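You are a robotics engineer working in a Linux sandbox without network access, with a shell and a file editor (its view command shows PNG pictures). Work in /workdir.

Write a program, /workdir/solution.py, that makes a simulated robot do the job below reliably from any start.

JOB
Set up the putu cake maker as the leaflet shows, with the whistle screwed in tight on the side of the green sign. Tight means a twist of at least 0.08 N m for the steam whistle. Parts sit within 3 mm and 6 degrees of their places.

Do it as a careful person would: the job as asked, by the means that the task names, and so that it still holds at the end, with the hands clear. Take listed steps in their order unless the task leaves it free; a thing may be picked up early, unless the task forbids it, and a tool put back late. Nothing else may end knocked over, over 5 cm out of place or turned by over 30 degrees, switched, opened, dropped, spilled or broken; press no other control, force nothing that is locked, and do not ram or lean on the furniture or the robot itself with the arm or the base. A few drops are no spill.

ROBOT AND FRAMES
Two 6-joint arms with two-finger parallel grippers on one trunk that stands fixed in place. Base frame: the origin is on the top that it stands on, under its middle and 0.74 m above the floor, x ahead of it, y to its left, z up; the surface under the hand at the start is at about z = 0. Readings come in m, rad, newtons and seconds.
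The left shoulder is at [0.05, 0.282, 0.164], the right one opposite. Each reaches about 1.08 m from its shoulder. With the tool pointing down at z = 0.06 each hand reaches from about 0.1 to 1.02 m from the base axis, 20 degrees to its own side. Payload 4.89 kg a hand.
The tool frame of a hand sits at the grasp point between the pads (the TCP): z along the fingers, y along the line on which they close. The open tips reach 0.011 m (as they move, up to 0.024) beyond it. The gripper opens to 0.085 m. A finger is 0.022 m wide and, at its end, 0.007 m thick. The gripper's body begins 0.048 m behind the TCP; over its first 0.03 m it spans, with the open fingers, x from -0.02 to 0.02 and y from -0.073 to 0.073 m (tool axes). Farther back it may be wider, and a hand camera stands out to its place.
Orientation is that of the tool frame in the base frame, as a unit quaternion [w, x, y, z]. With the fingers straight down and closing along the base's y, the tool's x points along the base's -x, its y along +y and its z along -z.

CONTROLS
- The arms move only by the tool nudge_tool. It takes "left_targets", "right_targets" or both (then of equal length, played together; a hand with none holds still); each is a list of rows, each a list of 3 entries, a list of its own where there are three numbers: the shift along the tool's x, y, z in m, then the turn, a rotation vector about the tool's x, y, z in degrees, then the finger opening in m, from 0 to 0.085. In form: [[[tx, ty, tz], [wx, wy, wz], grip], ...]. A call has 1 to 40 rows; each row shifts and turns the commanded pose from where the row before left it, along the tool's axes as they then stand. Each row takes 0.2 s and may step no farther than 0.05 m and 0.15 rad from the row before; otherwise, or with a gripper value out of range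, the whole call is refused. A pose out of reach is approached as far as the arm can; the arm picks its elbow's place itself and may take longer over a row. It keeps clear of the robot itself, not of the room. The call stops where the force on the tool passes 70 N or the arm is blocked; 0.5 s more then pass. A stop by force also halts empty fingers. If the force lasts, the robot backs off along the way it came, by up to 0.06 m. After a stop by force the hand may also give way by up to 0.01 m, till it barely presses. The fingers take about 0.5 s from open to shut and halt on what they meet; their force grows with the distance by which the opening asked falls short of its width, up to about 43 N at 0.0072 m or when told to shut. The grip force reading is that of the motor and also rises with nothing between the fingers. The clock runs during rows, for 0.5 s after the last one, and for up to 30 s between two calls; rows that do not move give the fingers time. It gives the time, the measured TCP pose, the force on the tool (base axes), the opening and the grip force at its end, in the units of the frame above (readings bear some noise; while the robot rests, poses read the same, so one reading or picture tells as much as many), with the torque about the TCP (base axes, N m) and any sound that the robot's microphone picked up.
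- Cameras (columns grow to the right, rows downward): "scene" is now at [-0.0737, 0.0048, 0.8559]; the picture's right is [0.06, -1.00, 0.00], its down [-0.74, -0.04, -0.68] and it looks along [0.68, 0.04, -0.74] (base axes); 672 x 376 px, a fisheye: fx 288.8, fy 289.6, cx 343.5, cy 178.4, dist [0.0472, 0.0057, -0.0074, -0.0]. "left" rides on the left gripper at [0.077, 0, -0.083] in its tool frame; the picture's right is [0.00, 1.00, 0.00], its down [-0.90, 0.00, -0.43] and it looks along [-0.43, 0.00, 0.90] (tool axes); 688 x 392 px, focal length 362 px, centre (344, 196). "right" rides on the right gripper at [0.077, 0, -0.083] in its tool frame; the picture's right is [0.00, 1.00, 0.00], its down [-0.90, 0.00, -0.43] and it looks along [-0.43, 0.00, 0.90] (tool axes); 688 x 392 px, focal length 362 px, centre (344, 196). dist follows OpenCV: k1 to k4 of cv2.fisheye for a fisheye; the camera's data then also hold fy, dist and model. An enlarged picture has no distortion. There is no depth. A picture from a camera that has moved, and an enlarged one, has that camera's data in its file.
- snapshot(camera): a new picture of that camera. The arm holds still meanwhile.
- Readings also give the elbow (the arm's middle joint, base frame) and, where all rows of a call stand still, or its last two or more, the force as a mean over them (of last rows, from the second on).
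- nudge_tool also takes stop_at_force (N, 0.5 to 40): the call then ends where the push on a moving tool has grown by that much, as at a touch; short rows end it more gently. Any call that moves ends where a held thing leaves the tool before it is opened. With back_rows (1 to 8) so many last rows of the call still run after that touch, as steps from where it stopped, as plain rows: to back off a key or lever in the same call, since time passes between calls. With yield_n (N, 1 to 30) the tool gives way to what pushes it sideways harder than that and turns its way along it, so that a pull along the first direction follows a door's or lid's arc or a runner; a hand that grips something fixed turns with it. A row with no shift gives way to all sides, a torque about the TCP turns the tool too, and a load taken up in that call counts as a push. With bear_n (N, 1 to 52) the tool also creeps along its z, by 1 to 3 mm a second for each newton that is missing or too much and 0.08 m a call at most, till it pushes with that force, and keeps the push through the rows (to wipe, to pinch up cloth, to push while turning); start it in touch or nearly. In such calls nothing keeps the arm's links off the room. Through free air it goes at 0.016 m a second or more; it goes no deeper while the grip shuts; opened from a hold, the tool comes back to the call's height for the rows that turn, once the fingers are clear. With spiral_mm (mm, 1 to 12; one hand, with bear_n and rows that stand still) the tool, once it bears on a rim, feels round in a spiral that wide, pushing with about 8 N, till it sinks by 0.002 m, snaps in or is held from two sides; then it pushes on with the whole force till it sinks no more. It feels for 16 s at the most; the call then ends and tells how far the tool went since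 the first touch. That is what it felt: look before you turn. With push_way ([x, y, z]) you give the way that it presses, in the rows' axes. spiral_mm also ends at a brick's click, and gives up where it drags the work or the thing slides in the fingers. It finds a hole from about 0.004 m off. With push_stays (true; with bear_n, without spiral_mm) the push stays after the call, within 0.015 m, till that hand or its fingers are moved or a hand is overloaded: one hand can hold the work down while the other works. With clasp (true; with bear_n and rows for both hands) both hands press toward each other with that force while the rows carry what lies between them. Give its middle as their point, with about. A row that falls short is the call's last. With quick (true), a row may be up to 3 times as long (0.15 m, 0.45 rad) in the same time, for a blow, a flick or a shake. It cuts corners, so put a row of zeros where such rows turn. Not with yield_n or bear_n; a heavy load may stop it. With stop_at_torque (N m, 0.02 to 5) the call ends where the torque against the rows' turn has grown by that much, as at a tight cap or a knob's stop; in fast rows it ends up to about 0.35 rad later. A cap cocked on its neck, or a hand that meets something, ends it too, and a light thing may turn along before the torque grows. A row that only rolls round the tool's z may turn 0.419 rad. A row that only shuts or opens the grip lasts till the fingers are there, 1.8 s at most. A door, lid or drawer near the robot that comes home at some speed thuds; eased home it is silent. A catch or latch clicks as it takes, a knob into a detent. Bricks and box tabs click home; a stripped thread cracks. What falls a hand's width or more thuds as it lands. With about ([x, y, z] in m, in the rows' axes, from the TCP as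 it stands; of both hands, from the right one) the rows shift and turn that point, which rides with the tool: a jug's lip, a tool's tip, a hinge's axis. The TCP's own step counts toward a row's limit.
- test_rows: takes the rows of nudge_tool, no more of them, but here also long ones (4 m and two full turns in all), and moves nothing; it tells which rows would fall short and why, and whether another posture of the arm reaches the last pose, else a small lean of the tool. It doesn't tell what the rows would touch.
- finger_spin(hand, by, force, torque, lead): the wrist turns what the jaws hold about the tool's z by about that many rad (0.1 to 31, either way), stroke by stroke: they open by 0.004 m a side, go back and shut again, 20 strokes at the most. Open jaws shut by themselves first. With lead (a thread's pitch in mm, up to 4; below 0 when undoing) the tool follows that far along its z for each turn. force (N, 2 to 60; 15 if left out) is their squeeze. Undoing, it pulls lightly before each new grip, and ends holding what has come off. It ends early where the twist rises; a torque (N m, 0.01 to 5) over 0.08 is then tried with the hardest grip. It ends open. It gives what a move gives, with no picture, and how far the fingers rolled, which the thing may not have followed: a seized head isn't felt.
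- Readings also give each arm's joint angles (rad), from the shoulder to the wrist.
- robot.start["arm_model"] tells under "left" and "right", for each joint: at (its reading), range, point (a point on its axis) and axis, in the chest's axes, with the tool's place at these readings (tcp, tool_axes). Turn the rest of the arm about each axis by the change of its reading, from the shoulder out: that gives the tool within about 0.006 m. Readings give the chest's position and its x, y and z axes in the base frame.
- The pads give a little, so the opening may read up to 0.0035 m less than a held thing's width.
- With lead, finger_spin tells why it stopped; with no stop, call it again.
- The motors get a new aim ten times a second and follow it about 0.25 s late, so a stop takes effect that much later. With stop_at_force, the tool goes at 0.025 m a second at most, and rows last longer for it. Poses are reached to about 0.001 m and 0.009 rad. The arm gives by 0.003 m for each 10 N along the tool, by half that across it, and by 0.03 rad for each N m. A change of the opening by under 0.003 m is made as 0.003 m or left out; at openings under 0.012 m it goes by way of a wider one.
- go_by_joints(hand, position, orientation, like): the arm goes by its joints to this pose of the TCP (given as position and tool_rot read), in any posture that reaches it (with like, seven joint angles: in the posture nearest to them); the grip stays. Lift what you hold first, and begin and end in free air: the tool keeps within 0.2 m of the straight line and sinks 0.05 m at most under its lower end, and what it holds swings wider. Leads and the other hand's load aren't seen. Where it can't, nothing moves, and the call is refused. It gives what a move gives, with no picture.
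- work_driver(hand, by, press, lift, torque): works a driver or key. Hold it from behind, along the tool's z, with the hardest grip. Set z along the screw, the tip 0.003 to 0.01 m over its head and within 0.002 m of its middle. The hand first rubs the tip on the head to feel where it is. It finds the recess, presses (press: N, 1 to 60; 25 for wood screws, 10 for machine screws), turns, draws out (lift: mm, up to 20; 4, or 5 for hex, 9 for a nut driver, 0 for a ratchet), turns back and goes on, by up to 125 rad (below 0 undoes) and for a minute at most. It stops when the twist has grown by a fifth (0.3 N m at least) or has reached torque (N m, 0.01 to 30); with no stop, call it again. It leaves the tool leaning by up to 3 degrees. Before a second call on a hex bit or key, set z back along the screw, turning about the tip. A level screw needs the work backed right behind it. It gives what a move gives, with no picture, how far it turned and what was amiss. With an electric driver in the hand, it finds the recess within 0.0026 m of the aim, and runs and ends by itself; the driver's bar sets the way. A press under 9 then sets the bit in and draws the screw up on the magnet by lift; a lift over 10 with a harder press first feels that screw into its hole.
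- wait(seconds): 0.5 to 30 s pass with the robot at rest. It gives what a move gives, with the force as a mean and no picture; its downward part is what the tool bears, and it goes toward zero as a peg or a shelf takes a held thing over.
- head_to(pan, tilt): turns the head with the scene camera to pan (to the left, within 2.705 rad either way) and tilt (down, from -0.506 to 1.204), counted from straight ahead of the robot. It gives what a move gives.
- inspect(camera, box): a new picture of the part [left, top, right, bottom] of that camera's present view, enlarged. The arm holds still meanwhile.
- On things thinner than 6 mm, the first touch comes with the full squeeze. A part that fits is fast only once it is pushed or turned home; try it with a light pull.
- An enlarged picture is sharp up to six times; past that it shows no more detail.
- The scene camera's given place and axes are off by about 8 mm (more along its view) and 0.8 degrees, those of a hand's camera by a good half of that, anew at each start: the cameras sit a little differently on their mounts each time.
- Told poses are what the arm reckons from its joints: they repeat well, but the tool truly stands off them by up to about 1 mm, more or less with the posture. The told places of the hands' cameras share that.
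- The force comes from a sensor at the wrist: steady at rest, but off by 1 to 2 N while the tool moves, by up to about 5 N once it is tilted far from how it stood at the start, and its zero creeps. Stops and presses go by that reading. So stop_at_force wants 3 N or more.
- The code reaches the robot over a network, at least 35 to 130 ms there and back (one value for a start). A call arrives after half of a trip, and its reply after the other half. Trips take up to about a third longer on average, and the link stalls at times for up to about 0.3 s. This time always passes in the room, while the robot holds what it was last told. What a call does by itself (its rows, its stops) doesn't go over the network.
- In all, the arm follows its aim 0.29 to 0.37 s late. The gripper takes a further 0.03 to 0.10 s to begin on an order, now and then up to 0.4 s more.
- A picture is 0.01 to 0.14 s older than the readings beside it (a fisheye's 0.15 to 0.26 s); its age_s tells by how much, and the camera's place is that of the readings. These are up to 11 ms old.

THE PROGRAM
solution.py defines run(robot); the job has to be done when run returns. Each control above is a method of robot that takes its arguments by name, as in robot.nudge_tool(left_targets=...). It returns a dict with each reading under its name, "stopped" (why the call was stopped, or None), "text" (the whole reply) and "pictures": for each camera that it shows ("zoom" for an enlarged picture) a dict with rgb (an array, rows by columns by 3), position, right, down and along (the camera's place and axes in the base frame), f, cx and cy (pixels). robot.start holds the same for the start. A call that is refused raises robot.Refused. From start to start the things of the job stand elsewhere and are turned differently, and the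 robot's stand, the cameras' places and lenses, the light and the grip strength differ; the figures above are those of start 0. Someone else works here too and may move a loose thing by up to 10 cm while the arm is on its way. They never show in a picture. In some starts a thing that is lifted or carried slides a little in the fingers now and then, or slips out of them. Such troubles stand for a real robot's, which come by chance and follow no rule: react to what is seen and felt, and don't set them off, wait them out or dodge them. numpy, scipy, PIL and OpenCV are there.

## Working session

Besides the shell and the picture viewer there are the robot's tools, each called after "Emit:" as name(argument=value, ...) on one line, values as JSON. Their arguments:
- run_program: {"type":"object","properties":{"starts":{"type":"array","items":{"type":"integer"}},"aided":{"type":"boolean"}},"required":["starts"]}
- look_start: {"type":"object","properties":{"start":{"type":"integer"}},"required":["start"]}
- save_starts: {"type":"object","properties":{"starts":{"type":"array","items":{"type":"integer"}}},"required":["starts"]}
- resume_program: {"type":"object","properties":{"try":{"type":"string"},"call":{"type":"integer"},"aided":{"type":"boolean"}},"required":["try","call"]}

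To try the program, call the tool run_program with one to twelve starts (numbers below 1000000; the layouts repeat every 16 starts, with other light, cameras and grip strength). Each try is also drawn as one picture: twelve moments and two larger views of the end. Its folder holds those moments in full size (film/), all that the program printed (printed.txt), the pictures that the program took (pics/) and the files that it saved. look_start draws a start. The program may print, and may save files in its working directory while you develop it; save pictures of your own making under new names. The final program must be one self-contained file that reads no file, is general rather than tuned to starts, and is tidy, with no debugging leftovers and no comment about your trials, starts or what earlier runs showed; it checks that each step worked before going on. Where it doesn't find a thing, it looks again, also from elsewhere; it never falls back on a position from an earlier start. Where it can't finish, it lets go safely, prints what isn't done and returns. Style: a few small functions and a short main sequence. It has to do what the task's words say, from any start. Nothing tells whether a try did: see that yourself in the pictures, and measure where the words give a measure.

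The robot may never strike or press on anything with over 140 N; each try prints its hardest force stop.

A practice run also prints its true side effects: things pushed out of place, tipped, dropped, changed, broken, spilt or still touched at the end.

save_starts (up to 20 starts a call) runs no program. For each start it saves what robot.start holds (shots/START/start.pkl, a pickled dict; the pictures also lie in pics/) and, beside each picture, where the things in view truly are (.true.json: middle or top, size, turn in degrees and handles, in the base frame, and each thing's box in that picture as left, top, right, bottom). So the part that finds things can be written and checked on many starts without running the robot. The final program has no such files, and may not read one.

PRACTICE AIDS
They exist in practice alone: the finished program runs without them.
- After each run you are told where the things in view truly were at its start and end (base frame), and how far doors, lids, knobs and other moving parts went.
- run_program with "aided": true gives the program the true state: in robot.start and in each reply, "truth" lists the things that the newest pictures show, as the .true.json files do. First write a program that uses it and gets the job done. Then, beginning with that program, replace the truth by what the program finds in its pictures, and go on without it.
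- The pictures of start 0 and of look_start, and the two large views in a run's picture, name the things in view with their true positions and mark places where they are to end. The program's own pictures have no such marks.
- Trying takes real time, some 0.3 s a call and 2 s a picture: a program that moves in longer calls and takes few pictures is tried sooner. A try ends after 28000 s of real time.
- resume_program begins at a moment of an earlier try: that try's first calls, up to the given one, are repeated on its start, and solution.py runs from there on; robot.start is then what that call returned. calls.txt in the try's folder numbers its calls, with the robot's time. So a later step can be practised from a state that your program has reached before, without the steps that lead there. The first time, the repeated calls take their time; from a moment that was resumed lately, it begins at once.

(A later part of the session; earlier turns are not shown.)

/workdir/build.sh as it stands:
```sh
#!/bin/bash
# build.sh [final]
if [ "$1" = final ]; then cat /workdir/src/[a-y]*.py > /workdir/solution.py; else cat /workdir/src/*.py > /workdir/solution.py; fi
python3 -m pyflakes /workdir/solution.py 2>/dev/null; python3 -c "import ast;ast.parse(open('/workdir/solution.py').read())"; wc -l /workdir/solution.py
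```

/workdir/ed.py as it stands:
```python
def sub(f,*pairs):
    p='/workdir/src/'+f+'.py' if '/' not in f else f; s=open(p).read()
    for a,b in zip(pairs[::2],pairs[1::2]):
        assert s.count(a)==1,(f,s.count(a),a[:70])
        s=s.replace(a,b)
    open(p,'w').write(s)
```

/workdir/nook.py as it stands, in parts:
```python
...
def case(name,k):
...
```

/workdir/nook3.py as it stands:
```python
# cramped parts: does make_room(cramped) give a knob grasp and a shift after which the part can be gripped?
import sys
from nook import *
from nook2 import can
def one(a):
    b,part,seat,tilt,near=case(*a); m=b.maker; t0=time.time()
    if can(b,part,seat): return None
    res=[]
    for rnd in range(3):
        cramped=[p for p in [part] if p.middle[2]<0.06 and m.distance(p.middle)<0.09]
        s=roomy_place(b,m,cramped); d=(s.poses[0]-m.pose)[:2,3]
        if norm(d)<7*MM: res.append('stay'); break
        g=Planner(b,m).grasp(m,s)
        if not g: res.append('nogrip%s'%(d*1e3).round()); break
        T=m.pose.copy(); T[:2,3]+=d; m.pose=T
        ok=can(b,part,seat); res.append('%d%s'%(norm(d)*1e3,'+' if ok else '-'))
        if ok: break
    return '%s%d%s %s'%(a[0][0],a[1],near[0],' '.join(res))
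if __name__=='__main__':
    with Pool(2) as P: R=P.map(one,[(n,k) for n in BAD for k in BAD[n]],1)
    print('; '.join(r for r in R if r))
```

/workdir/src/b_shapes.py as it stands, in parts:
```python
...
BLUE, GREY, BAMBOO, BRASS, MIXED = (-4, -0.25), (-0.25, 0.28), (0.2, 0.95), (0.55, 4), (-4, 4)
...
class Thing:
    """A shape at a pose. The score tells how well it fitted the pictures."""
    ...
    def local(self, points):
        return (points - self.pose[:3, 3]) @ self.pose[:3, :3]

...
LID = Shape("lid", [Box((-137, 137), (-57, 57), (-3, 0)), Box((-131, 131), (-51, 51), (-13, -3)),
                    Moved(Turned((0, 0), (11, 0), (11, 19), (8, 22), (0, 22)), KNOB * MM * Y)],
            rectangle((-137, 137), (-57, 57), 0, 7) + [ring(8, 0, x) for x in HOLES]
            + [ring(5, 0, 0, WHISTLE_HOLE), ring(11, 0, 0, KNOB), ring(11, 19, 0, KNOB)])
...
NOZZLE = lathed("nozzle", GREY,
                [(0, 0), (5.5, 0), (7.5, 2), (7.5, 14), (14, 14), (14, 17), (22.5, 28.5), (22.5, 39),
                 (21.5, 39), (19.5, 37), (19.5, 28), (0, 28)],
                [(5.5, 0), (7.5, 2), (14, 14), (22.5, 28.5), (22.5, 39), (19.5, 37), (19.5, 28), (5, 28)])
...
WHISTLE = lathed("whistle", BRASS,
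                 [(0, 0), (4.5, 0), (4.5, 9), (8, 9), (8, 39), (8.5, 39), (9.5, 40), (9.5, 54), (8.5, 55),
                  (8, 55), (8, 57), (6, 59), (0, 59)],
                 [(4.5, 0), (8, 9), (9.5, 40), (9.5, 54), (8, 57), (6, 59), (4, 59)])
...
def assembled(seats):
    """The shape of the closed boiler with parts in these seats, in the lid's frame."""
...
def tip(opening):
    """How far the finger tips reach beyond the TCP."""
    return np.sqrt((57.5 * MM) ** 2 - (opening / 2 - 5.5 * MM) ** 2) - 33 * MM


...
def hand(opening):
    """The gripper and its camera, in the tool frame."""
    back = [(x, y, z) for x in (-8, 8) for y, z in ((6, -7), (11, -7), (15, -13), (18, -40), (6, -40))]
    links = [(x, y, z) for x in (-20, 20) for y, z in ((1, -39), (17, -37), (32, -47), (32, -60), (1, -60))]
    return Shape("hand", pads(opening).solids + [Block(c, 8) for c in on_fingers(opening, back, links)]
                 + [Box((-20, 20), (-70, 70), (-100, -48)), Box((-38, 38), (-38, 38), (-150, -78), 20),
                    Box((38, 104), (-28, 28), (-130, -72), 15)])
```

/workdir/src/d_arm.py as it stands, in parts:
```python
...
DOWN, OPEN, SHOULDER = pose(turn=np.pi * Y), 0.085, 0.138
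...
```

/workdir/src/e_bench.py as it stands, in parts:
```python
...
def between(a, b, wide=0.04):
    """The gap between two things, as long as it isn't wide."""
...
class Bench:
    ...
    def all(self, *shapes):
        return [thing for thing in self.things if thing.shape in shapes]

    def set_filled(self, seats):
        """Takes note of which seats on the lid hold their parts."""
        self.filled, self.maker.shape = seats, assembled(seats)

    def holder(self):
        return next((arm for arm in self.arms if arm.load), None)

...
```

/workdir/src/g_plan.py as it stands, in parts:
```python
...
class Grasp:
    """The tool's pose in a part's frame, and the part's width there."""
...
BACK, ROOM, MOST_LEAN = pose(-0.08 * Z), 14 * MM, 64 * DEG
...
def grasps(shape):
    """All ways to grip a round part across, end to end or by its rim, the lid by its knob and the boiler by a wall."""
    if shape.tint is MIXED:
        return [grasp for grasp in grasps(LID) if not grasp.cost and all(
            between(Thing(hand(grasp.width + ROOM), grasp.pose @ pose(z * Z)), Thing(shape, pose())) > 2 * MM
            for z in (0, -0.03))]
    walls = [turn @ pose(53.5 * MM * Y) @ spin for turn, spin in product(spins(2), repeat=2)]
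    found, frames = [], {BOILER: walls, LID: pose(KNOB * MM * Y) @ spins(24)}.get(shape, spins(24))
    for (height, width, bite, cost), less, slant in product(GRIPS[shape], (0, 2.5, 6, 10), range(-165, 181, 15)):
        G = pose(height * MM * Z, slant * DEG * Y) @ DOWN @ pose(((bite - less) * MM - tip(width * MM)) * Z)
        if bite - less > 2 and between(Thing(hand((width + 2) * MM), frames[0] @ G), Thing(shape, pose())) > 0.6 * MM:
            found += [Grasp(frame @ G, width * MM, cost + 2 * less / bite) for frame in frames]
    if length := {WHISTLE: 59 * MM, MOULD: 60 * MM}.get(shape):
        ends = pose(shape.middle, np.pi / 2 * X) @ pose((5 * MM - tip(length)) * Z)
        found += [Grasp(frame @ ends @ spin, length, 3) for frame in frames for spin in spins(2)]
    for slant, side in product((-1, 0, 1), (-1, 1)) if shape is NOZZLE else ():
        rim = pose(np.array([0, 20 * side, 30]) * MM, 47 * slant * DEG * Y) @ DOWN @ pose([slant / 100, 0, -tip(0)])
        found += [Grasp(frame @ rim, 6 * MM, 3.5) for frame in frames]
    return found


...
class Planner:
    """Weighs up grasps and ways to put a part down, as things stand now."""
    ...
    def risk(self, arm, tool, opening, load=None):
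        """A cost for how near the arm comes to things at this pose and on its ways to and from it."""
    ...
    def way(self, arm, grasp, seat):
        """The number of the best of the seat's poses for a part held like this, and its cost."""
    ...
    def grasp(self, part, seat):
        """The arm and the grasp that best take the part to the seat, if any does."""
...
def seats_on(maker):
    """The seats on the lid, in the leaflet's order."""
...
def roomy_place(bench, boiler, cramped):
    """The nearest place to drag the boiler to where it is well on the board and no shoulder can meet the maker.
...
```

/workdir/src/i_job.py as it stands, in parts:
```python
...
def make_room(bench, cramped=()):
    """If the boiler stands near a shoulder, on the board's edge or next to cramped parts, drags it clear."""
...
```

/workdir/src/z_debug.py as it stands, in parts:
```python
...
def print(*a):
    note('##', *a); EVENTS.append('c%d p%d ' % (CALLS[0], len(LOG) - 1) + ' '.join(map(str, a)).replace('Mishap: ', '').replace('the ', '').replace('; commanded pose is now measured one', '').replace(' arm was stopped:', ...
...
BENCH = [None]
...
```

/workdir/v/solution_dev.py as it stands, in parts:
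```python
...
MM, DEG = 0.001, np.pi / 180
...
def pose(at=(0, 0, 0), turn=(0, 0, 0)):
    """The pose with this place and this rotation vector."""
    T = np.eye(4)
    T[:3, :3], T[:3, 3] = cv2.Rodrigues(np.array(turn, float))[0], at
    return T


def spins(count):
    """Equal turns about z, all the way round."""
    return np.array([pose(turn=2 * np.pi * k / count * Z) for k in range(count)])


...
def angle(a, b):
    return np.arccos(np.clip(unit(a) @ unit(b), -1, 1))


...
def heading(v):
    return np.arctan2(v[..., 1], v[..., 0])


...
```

View /workdir/v/a.png

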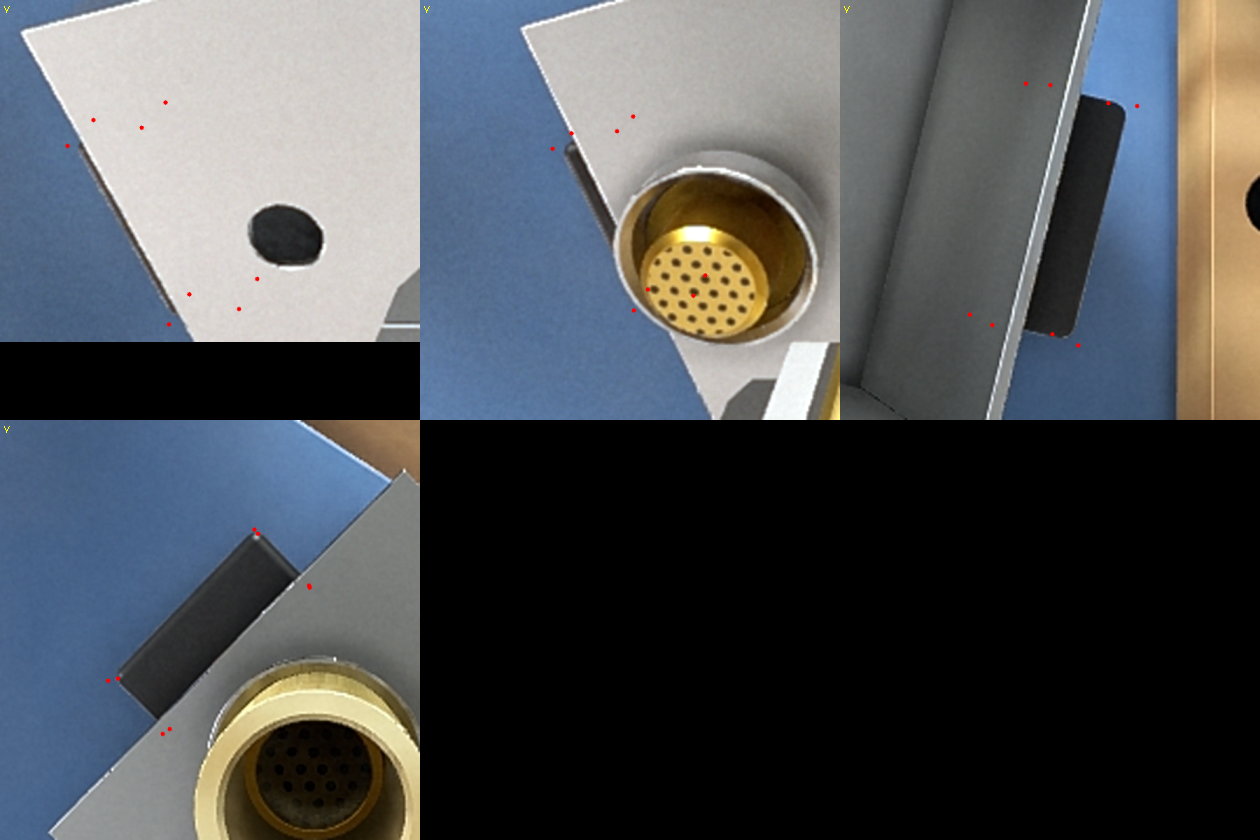

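```bash
cd /workdir && export OMP_NUM_THREADS=1 && python - <<'EOF'
from ed import sub
sub('src/g_plan.py','''    """All ways to grip a round part across, end to end or by its rim, the lid by its knob and the boiler by a wall."""
    if shape.tint is MIXED:
        return [grasp for grasp in grasps(LID) if not grasp.cost and all(
            between(Thing(hand(grasp.width + ROOM), grasp.pose @ pose(z * Z)), Thing(shape, pose())) > 2 * MM
            for z in (0, -0.03))]
''','''    """All ways to grip a round part across, end to end or by its rim.

    The lid is gripped by its knob, the open boiler by a wall and the closed one by a handle."""
    if shape.name == "maker":
        return [Grasp(end @ pose(np.array([150, 0, -31]) * MM, slant * DEG * Y) @ DOWN @ spin @ pose(-tip(0.05) * Z),
                      0.05) for end, spin, slant in product(spins(2), spins(2), (15, 30, 45))]
''')
EOF
cat > t51.py <<'EOF'
from dev import *
m=Thing(LID,pose())
for n in (0,13):
    sh=assembled(seats_on(m)[:n])
    for g in grasps(sh)[:6]:
        print(n,round(angle(g.pose[:3,2],-Z)/DEG),(g.pose[:3,3]*1e3).round(),g.pose[:3,0].round(1),[round(1e3*between(Thing(hand(round(g.width+ROOM,3)),g.pose@pose(z*Z)),Thing(sh,pose())),1) for z in (0,-0.03,-.08,-.16)])
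EOF
python t51.py
```

```text
0 15 [155.   0. -11.] [-1.   0.   0.3] [np.float64(5.9), np.float64(13.5), 40.0, 40.0]
0 30 [161.   0. -13.] [-0.9  0.   0.5] [np.float64(7.0), np.float64(19.4), 40.0, 40.0]
0 45 [165.   0. -16.] [-0.7  0.   0.7] [np.float64(7.0), np.float64(21.0), 40.0, 40.0]
0 15 [155.   0. -11.] [ 1.   0.  -0.3] [np.float64(5.9), np.float64(13.5), 40.0, 40.0]
0 30 [161.   0. -13.] [ 0.9  0.  -0.5] [np.float64(7.0), np.float64(19.4), 40.0, 40.0]
0 45 [165.   0. -16.] [ 0.7  0.  -0.7] [np.float64(7.0), np.float64(21.0), 40.0, 40.0]
13 15 [155.   0. -11.] [-1.   0.   0.3] [np.float64(-3.6), np.float64(13.5), np.float64(32.4), 40.0]
13 30 [161.   0. -13.] [-0.9  0.   0.5] [np.float64(7.0), np.float64(19.4), 40.0, 40.0]
13 45 [165.   0. -16.] [-0.7  0.   0.7] [np.float64(7.0), np.float64(21.0), 40.0, 40.0]
13 15 [155.   0. -11.] [ 1.   0.  -0.3] [np.float64(5.9), np.float64(13.5), np.float64(32.4), 40.0]
13 30 [161.   0. -13.] [ 0.9  0.  -0.5] [np.float64(7.0), np.float64(19.4), 40.0, 40.0]
13 45 [165.   0. -16.] [ 0.7  0.  -0.7] [np.float64(7.0), np.float64(21.0), 40.0, 40.0]
```

```bash
cd /workdir && export OMP_NUM_THREADS=1 && python - <<'EOF'
from ed import sub
sub('src/g_plan.py','[150, 0, -31]','[148, 0, -30]','(15, 30, 45))]','(23, 35))]')
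EOF
python t51.py; time python nook3.py
```

```text
0 23 [156.   0. -11.] [-0.9  0.   0.4] [np.float64(5.2), np.float64(16.7), 40.0, 40.0]
0 35 [160.   0. -13.] [-0.8  0.   0.6] [np.float64(7.0), np.float64(19.5), 40.0, 40.0]
0 23 [156.   0. -11.] [ 0.9  0.  -0.4] [np.float64(5.2), np.float64(16.7), 40.0, 40.0]
0 35 [160.   0. -13.] [ 0.8  0.  -0.6] [np.float64(7.0), np.float64(19.5), 40.0, 40.0]
0 23 [-156.    0.  -11.] [ 0.9 -0.   0.4] [np.float64(5.2), np.float64(16.7), 40.0, 40.0]
0 35 [-160.    0.  -13.] [ 0.8 -0.   0.6] [np.float64(7.0), np.float64(19.5), 40.0, 40.0]
13 23 [156.   0. -11.] [-0.9  0.   0.4] [np.float64(4.7), np.float64(16.7), 40.0, 40.0]
13 35 [160.   0. -13.] [-0.8  0.   0.6] [np.float64(7.0), np.float64(19.5), 40.0, 40.0]
13 23 [156.   0. -11.] [ 0.9  0.  -0.4] [np.float64(5.2), np.float64(16.7), 40.0, 40.0]
13 35 [160.   0. -13.] [ 0.8  0.  -0.6] [np.float64(7.0), np.float64(19.5), 40.0, 40.0]
13 23 [-156.    0.  -11.] [ 0.9 -0.   0.4] [np.float64(4.8), np.float64(16.7), 40.0, 40.0]
13 35 [-160.    0.  -13.] [ 0.8 -0.   0.6] [np.float64(7.0), np.float64(19.5), 40.0, 40.0]
n7m 50+; n12m 55+; n13m 75+; n15m 49+; n18m nogrip[-32. -38.]; n21m 49+; n23m 75+; n27m 49+; n38m 65+; n55m 50- 50+; s3m 64+; s5m 49+; s10m 54- 59+; s12m nogrip[-23.   9.]; s16m 40+; s18m 55+; s23m 70+; s24m 54+; s28m 54+; s33m 49+; s36s stay; s40m 49+; s44m 55+; s48m 60+; s49m 55+; s55m 55+; s59m 49+; m5m 55+; m6m 60+; m15m 94+; m28m 49- 69+; m32m 65+; m37m 50+; m45m 49+; m49s 70+; m52m 49+; w0s 94- stay; w3m 49+; w10m 54- 59+; w18m nogrip[-32. -38.]; w20m 55+; w21m 74+; w22s stay; w26m 49+; w28m 54- 59- stay; w30m 60+; w31s 70- stay; w32m 55+; w34m 49- 69+; w36m 60+; w42m 60+; w50m 49+; w51m 49+; w53s 65- stay; w58m stay; w59s 60- 90- stay
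real	4m11.723s
user	7m53.002s
sys	0m4.990s
```

```bash
cd /workdir && export OMP_NUM_THREADS=1 && cat > t53.py <<'EOF'
from nook import *
for a in ('nozzle',18),('strainer',12):
    b,part,seat,tilt,near=case(*a); m=b.maker
    print(a,(m.pose[:3,3]*1e3).round(),round(heading(m.pose[:3,0])/DEG),(m.local(part.middle)*1e3).round())
    s=roomy_place(b,m,[part]); pl=Planner(b,m)
    for arm in b.arms:
        print(arm.side,[(round(pl.risk(arm,m.pose@g.pose,g.width+ROOM),1),round(pl.way(arm,g,s)[1],1)) for g in grasps(m.shape)])
EOF
python t53.py | sed 's/np.float64//g'
```

```text
('nozzle', 18) [228. -74.  90.] -73 [-88.  86. -62.]
left [(inf, inf), (inf, inf), (inf, inf), (inf, inf), (inf, inf), (inf, inf), (inf, (2.4)), (inf, inf)]
right [(0, inf), (inf, inf), (0, inf), (inf, inf), (inf, inf), (inf, inf), (inf, inf), (inf, inf)]
('strainer', 12) [228. -74.  90.] -73 [155. -10. -67.]
left [(inf, inf), (inf, inf), (inf, inf), (inf, inf), (inf, inf), (inf, inf), (inf, inf), (inf, inf)]
right [(0, inf), (inf, inf), (0, inf), (inf, inf), (inf, inf), (inf, inf), (inf, inf), (inf, inf)]
```

```bash
cd /workdir && export OMP_NUM_THREADS=1 && cat > src/zz_test.py <<'EOF'

# forced situations
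_fill, _grasps, DONE = fill, grasps, set()
def grasps(shape):
    g = _grasps(shape)
    if shape is NOZZLE and BENCH[0] and len(BENCH[0].filled) in (1, 2) and BENCH[0].mishaps < 2:
        return [x for x in g if x.width < 7 * MM] + [Grasp(x.pose, x.width, 30) for x in g if x.width > 7 * MM]
    return g
def fill(bench, seat):
    n = len(bench.filled)
    if n == 4 and 'skip' not in DONE:
        DONE.add('skip'); print('TEST skip nozzle'); bench.set_filled(bench.filled + [seat]); return
    if n == 11 and 'drag' not in DONE and not bench.holder():
        DONE.add('drag'); print('TEST drag')
        side = -np.sign(bench.maker.pose[0, 1])
        make_room(bench, [Thing(WHISTLE, bench.maker.pose @ pose([0.02, side * 0.07, -0.078]))])
        print('TEST dragged')
    return _fill(bench, seat)
MAXEVENTS = 16
EOF
./build.sh
```

```text
1740 /workdir/solution.py
```

Emit:
run_program(starts=[305,302,301,307], aided=true)

```text
start 305: the program ran to its end; ended at 1243 s after 529 calls; force stops 0; side effects: none; picture: runs/043_start305/film.png
truly, at the start (base frame, m): putu boiler middle [0.275, -0.23, 0.05], turned -90.0 degrees; boiler lid middle [0.43, -0.23, 0.03], turned -90.0 degrees; steam nozzle middle [0.249, 0.126, 0.032], turned 145.0 degrees; brass strainer middle [0.173, -0.016, 0.023], turned -180.0 degrees; putu bamboo mould middle [0.26, -0.463, 0.042], turned -132.0 degrees; steam nozzle middle [0.296, 0.011, 0.032], turned -142.0 degrees; brass strainer middle [0.348, 0.151, 0.023], turned -174.0 degrees; putu bamboo mould middle [0.363, -0.529, 0.042], turned -19.0 degrees; steam nozzle middle [0.372, -0.025, 0.034], turned -90.0 degrees; brass strainer middle [0.319, 0.089, 0.023], turned -47.0 degrees; putu bamboo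 mould middle [0.375, -0.416, 0.042], turned -117.0 degrees; steam nozzle middle [0.442, 0.02, 0.027], turned -65.0 degrees; brass strainer middle [0.427, 0.146, 0.023], turned 121.0 degrees; putu bamboo mould middle [0.472, -0.519, 0.042], turned -167.0 degrees; putu cake maker leaflet middle [0.627, -0.018, 0.133], turned -89.0 degrees; blue work board middle [0.335, -0.23, 0.014], turned -90.0 degrees
truly, at the end (base frame, m): putu boiler middle [0.295, -0.215, 0.05], turned -89.0 degrees; boiler lid middle [0.294, -0.216, 0.095], turned -89.0 degrees; steam nozzle middle [0.296, -0.26, 0.096], turned 101.0 degrees; brass strainer middle [0.291, -0.109, 0.115], turned -178.0 degrees; putu bamboo mould middle [0.26, -0.463, 0.042], turned -132.0 degrees; steam nozzle middle [0.293, -0.172, 0.096], turned -100.0 degrees; brass strainer middle [0.297, -0.26, 0.115], turned -170.0 degrees; putu bamboo mould middle [0.363, -0.529, 0.042], turned -19.0 degrees; steam nozzle middle [0.291, -0.11, 0.096], turned -100.0 degrees; brass strainer middle [0.293, -0.171, 0.115], turned -46.0 degrees; putu bamboo mould middle [0.375, -0.416, 0.042], turned -117.0 degrees; steam nozzle middle [0.295, 0.111, 0.032], turned 169.0 degrees; brass strainer middle [0.394, 0.111, 0.023], turned 122.0 degrees; steam whistle middle [0.254, -0.217, 0.111], turned -62.0 degrees; putu cake maker leaflet middle [0.627, -0.018, 0.133], turned -89.0 degrees; blue work board middle [0.335, -0.23, 0.014], turned -90.0 degrees
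DEV LIMIT
c134 p36 nozzle doesn't go in.; c197 p49 TEST skip nozzle; c270 p60 strainer doesn't go in.; c309 p67 left row 7 (left hand): held thing left tool.; c427 p85 no arm gets nozzle to its place.; c500 p98 right row 5 (right hand): held thing left tool.; c529 p104 Not done, since dev limit. Still to be fitted: nozzle, nozzle, nozzle, strainer, strainer, strainer, mould, mould, mould, mould.
real 3044 s, cpu 766 s, sim 1243 s, calls 529, pictures 105

start 302: the program ran to its end; ended at 767 s after 375 calls; force stops 0; side effects: none; picture: runs/043_start302/film.png
truly, at the start (base frame, m): putu boiler middle [0.129, -0.192, 0.047], turned -5.0 degrees; boiler lid middle [0.428, -0.037, 0.03], turned -91.0 degrees; steam nozzle middle [0.26, 0.327, 0.032], turned 89.0 degrees; putu bamboo mould middle [0.205, -0.308, 0.042], turned -136.0 degrees; steam nozzle middle [0.296, 0.169, 0.034], turned -91.0 degrees; brass strainer middle [0.377, 0.31, 0.023], turned -31.0 degrees; putu bamboo mould middle [0.305, -0.444, 0.042], turned -138.0 degrees; steam nozzle middle [0.385, 0.129, 0.029], turned -167.0 degrees; brass strainer middle [0.303, 0.242, 0.023], turned -23.0 degrees; putu bamboo mould middle [0.341, -0.321, 0.042], turned -127.0 degrees; steam nozzle middle [0.492, 0.179, 0.027], turned 50.0 degrees; brass strainer middle [0.482, 0.256, 0.023], turned 97.0 degrees; putu bamboo mould middle [0.428, -0.29, 0.042], turned -163.0 degrees; steam whistle middle [0.29, -0.346, 0.049], turned -91.0 degrees; putu cake maker leaflet middle [0.625, 0.215, 0.133], turned -90.0 degrees; blue work board middle [0.333, -0.036, 0.014], turned -91.0 degrees
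truly, at the end (base frame, m): putu boiler middle [0.192, -0.178, 0.05], turned -5.0 degrees; boiler lid middle [0.192, -0.178, 0.095], turned -5.0 degrees; steam nozzle middle [0.148, -0.174, 0.096], turned 120.0 degrees; brass strainer middle [0.297, -0.187, 0.115], turned 72.0 degrees; putu bamboo mould middle [0.086, -0.169, 0.136], turned -81.0 degrees; steam nozzle middle [0.086, -0.169, 0.096], turned -126.0 degrees; brass strainer middle [0.149, -0.173, 0.115], turned -38.0 degrees; putu bamboo mould middle [0.305, -0.444, 0.042], turned -138.0 degrees; steam nozzle middle [0.236, -0.183, 0.096], turned 115.0 degrees; brass strainer middle [0.086, -0.169, 0.115], turned -29.0 degrees; putu bamboo mould middle [0.149, -0.174, 0.136], turned -139.0 degrees; steam nozzle middle [0.297, -0.188, 0.096], turned -124.0 degrees; brass strainer middle [0.236, -0.183, 0.115], turned 82.0 degrees; putu bamboo mould middle [0.428, -0.29, 0.042], turned -163.0 degrees; steam whistle middle [0.188, -0.218, 0.111], turned -65.0 degrees
c193 p49 TEST skip nozzle; c269 p60 strainer doesn't go in.; c373 p79 TEST drag; c373 p79 Not done, since Thing(shape=<<run_path>.Shape object at 0x7f2a5d8d1250>, pose=array([[ 0.995763  ,  0.09193453, -0.0020245 ,  0.20580098],
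       [-0.09193049,  0.99576341,  0.00200366, -0.25025728],
       [ 0.00220013, -0.00180906,  0.99999594,  0.01236779],
       [ 0.        ,  0.        ,  0.        ,  1.        ]]), score=0.0). Still to be fitted: mould, mould.
real 1841 s, cpu 153 s, sim 767 s, calls 375, pictures 80

start 301: the program ran to its end; ended at 755 s after 393 calls; force stops 0; side effects: none; picture: runs/043_start301/film.png
truly, at the start (base frame, m): putu boiler middle [0.226, -0.059, 0.05], turned -121.0 degrees; boiler lid middle [0.43, -0.03, 0.03], turned -90.0 degrees; steam nozzle middle [0.22, 0.175, 0.034], turned -90.0 degrees; putu bamboo mould middle [0.216, -0.303, 0.042], turned -128.0 degrees; steam nozzle middle [0.297, 0.356, 0.032], turned -91.0 degrees; brass strainer middle [0.49, 0.267, 0.023], turned -15.0 degrees; putu bamboo mould middle [0.298, -0.424, 0.042], turned 147.0 degrees; steam nozzle middle [0.487, 0.334, 0.032], turned -75.0 degrees; brass strainer middle [0.375, 0.231, 0.023], turned -176.0 degrees; putu bamboo mould middle [0.393, -0.347, 0.042], turned 132.0 degrees; steam nozzle middle [0.324, 0.132, 0.027], turned -120.0 degrees; brass strainer middle [0.493, 0.185, 0.023], turned 7.0 degrees; putu bamboo mould middle [0.546, -0.404, 0.019], turned -97.0 degrees; steam whistle middle [0.295, -0.34, 0.049], turned -90.0 degrees; blue work board middle [0.335, -0.03, 0.014], turned -90.0 degrees; putu cake maker leaflet middle [0.629, 0.178, 0.133], turned -89.0 degrees
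truly, at the end (base frame, m): putu boiler middle [0.226, -0.059, 0.05], turned -121.0 degrees; boiler lid middle [0.225, -0.059, 0.095], turned -121.0 degrees; steam nozzle middle [0.171, -0.151, 0.096], turned -166.0 degrees; brass strainer middle [0.172, -0.151, 0.115], turned 15.0 degrees; putu bamboo mould middle [0.278, 0.031, 0.136], turned 21.0 degrees; steam nozzle middle [0.279, 0.031, 0.096], turned -102.0 degrees; brass strainer middle [0.202, -0.098, 0.115], turned -13.0 degrees; putu bamboo mould middle [0.298, -0.424, 0.042], turned 147.0 degrees; steam nozzle middle [0.248, -0.022, 0.096], turned -77.0 degrees; brass strainer middle [0.279, 0.031, 0.115], turned 142.0 degrees; putu bamboo mould middle [0.247, -0.022, 0.136], turned 146.0 degrees; steam nozzle middle [0.203, -0.098, 0.096], turned -77.0 degrees; brass strainer middle [0.247, -0.022, 0.115], turned 9.0 degrees; putu bamboo mould middle [0.546, -0.404, 0.019], turned -97.0 degrees; steam whistle middle [0.191, -0.039, 0.111], turned -106.0 degrees
c173 p46 TEST skip nozzle; c265 p59 strainer doesn't go in.; c391 p88 TEST drag; c391 p88 Not done, since Thing(shape=<<run_path>.Shape object at 0x7f55d21a1250>, pose=array([[-0.51310662,  0.85831882,  0.0032257 ,  0.15434547],
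       [-0.85831983, -0.51311286,  0.0015003 , -0.04088358],
       [ 0.00294289, -0.00199886,  0.99999367,  0.01296754],
       [ 0.        ,  0.        ,  0.        ,  1.        ]]), score=0.0). Still to be fitted: mould, mould.
real 1790 s, cpu 150 s, sim 755 s, calls 393, pictures 89

start 307: the program ran to its end; ended at 670 s after 351 calls; force stops 0; side effects: none; picture: runs/043_start307/film.png
truly, at the start (base frame, m): putu boiler middle [0.274, -0.146, 0.05], turned -92.0 degrees; boiler lid middle [0.435, -0.195, 0.03], turned -100.0 degrees; steam nozzle middle [0.177, 0.12, 0.032], turned 82.0 degrees; brass strainer middle [0.193, 0.225, 0.023], turned 148.0 degrees; steam nozzle middle [0.456, 0.013, 0.032], turned -72.0 degrees; brass strainer middle [0.303, 0.144, 0.023], turned -92.0 degrees; putu bamboo mould middle [0.331, -0.543, 0.042], turned -141.0 degrees; steam nozzle middle [0.38, 0.102, 0.027], turned 110.0 degrees; brass strainer middle [0.438, 0.227, 0.023], turned -10.0 degrees; putu bamboo mould middle [0.342, -0.406, 0.042], turned 102.0 degrees; steam nozzle middle [0.365, 0.168, 0.032], turned -173.0 degrees; brass strainer middle [0.353, 0.234, 0.023], turned 121.0 degrees; putu bamboo mould middle [0.457, -0.423, 0.042], turned 28.0 degrees; putu cake maker leaflet middle [0.635, 0.11, 0.133], turned -90.0 degrees
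truly, at the end (base frame, m): putu boiler middle [0.274, -0.146, 0.05], turned -92.0 degrees; boiler lid middle [0.273, -0.145, 0.095], turned -92.0 degrees; steam nozzle middle [0.274, -0.102, 0.096], turned 125.0 degrees; brass strainer middle [0.274, -0.103, 0.115], turned -97.0 degrees; putu bamboo mould middle [0.219, -0.469, 0.042], turned -118.0 degrees; steam nozzle middle [0.276, -0.039, 0.096], turned -86.0 degrees; brass strainer middle [0.275, -0.04, 0.115], turned -95.0 degrees; putu bamboo mould middle [0.331, -0.543, 0.042], turned -141.0 degrees; steam nozzle middle [0.27, -0.251, 0.096], turned -51.0 degrees; brass strainer middle [0.269, -0.251, 0.115], turned 2.0 degrees; putu bamboo mould middle [0.276, -0.039, 0.136], turned 101.0 degrees; steam nozzle middle [0.272, -0.189, 0.096], turned 156.0 degrees; brass strainer middle [0.271, -0.189, 0.115], turned 120.0 degrees; putu bamboo mould middle [0.274, -0.102, 0.136], turned 72.0 degrees; steam whistle middle [0.233, -0.144, 0.111], turned -94.0 degrees
c166 p41 TEST skip nozzle; c239 p52 strainer doesn't go in.; c349 p72 TEST drag; c349 p72 Not done, since Thing(shape=<<run_path>.Shape object at 0x7f8cc00cd250>, pose=array([[-2.55033631e-02,  9.99671981e-01, -2.34711304e-03,
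         2.03327043e-01],
       [-9.99674720e-01, -2.55037121e-02, -1.18882111e-04,
        -1.63647241e-01],
       [-1.78703211e-04,  2.34331768e-03,  9.99997238e-01,
         1.14974814e-02],
       [ 0.00000000e+00,  0.00000000e+00,  0.00000000e+00,
         1.00000000e+00]]), score=0.0). Still to be fitted: mould, mould.
real 1607 s, cpu 123 s, sim 670 s, calls 351, pictures 73
```

```bash
cd /workdir; for r in 302 301 307; do echo "== $r"; grep -E "reached|took|load|put|sits|feel|wiggle|fill" runs/043_start$r/log.txt | awk '/fill nozzle/{n++} n>=1&&n<=2' | cut -c1-150; done
```

```text
== 302
c127 t285 p38 ======== fill nozzle
c133 t297 p39 reached right lean 0 grasp [-10.   17.3  54.2] slant 0 w 0.006
c135 t300 p39 took nozzle grip 5.6 -> 5.6
c138 t305 p40 load nozzle [  87.2 -169.4  143.5] tilt 0 yaw -34.8 score 0.53 slid [ 0.   0.7 -0.4] 0.1 deg err [ 0.2 -0.4 -0.5] (true tilt 1)
c142 t313 p40    feel went [ -0.1   0.5 -17.9] short of goal [-0.   0.5  4.9] [-0.4, 0.2, 0.7]
c144 t316 p40 put nozzle  [-106.    0.  -14.] [-0.   0.5 -0.2]
c145 t316 p41 sits True [ 0.4  0.4 -0.9] 0.8 deg
c145 t316 p41 ======== fill nozzle
c156 t342 p43 reached left lean 48 grasp [-16.5  15.7  53.8] slant 47 w 0.006
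c158 t345 p43 took nozzle grip 3.9 -> 3.9
c161 t350 p44 load nozzle [ 150.2 -173.   143.6] tilt 2 yaw -20.0 score 0.44 slid [-1.7 -1.2 -1.7] 2.1 deg err [ 0.2  0.  -1.4] (true tilt 3)
c165 t359 p44    feel went [ -1.3  -0.8 -19.9] short of goal [-0.6 -0.1  3.7] [2.0, 0.4, 3.1]
c167 t362 p44 put nozzle  [-44.   0. -14.] [-0.5  0.3 -1.4]
c168 t362 p45 sits True [ 0.4 -1.4 -1.4] 0.6 deg
== 301
c115 t265 p37 ======== fill nozzle
c123 t282 p38 reached left lean 47 grasp [-6.4 21.9 53.8] slant 47 w 0.006
c125 t285 p38 took nozzle grip 4.1 -> 4.1
c128 t289 p39 load nozzle [281.9  32.4 147.3] tilt 3 yaw -15.4 score 0.57 slid [ 0.5 -1.1 -2.3] 2.6 deg err [-0.1  1.4  0.3] (true tilt 3)
c132 t295 p39    feel went [ 0.3  0.6 -5.5] short of goal [-0.4  0.6 17.9] [-0.7, -0.5, 0.5]
c133 t299 p39    feel went [ -0.2  -0.3 -12.1] short of goal [-0.2 -0.3  5.8] [-0.5, -0.5, 1.8]
c135 t302 p39 put nozzle  [-106.    0.  -14.] [-0.7  0.6  0.7]
c136 t302 p40 sits True [-0.7 -0.2 -0.6] 0.5 deg
c136 t302 p40 ======== fill nozzle
c142 t311 p41 reached left lean 0 grasp [ -0.  -20.   54.2] slant 0 w 0.006
c144 t315 p41 took nozzle grip 5.5 -> 5.5
c147 t319 p42 load nozzle [249.6 -20.1 143.3] tilt 0 yaw -0.9 score 0.50 slid [-0.5 -0.4 -0. ] 0.1 deg err [ 1.6 -0.1 -0.7] (true tilt 1)
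c151 t327 p42    feel went [  0.   -0.5 -18.6] short of goal [ 0.5 -0.3  4.6] [-0.3, -0.3, 0.4]
c153 t330 p42 put nozzle  [-44.   0. -14.] [ 0.6 -0.1 -0.3]
c154 t330 p43 sits True [ 0.9 -0.1 -0.1] 0.8 deg
== 307
c106 t242 p32 ======== fill nozzle
c114 t255 p33 reached left lean 0 grasp [-5.2 19.3 54.2] slant 0 w 0.006
c116 t258 p33 took nozzle grip 5.9 -> 5.9
c119 t262 p34 load nozzle [277.8 -40.  145.7] tilt 0 yaw -16.7 score 0.62 slid [-1.1 -0.1 -0.7] 0.2 deg err [ 0.8  0.  -0.3] (true tilt 0)
c123 t270 p34    feel went [  0.1   0.4 -18.2] short of goal [-0.1 -0.1  4.8] [0.9, 0.4, 1.4]
c125 t273 p34 put nozzle  [-106.    0.  -14.] [ 0.1  0.1 -0.2]
c126 t273 p35 sits True [ 0.4 -0.2 -1. ] 1.0 deg
c126 t273 p35 ======== fill nozzle
c134 t290 p36 reached right lean 1 grasp [ -0.  -20.   54.2] slant 0 w 0.006
c136 t293 p36 took nozzle grip 5.5 -> 5.5
c139 t297 p37 load nozzle [ 275.7 -101.2  142.7] tilt 0 yaw 43.6 score 0.48 slid [-0.3 -0.4 -0.2] 0.4 deg err [ 0.7  0.8 -0.3] (true tilt 1)
c143 t306 p37    feel went [ -0.4  -0.4 -18.1] short of goal [ 0.1 -0.2  5.1] [-1.3, -0.4, 0.3]
c145 t309 p37 put nozzle  [-44.   0. -14.] [ 0.  -0.3  0.1]
c146 t309 p38 sits True [ 0.3  0.1 -0.5] 0.9 deg
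```

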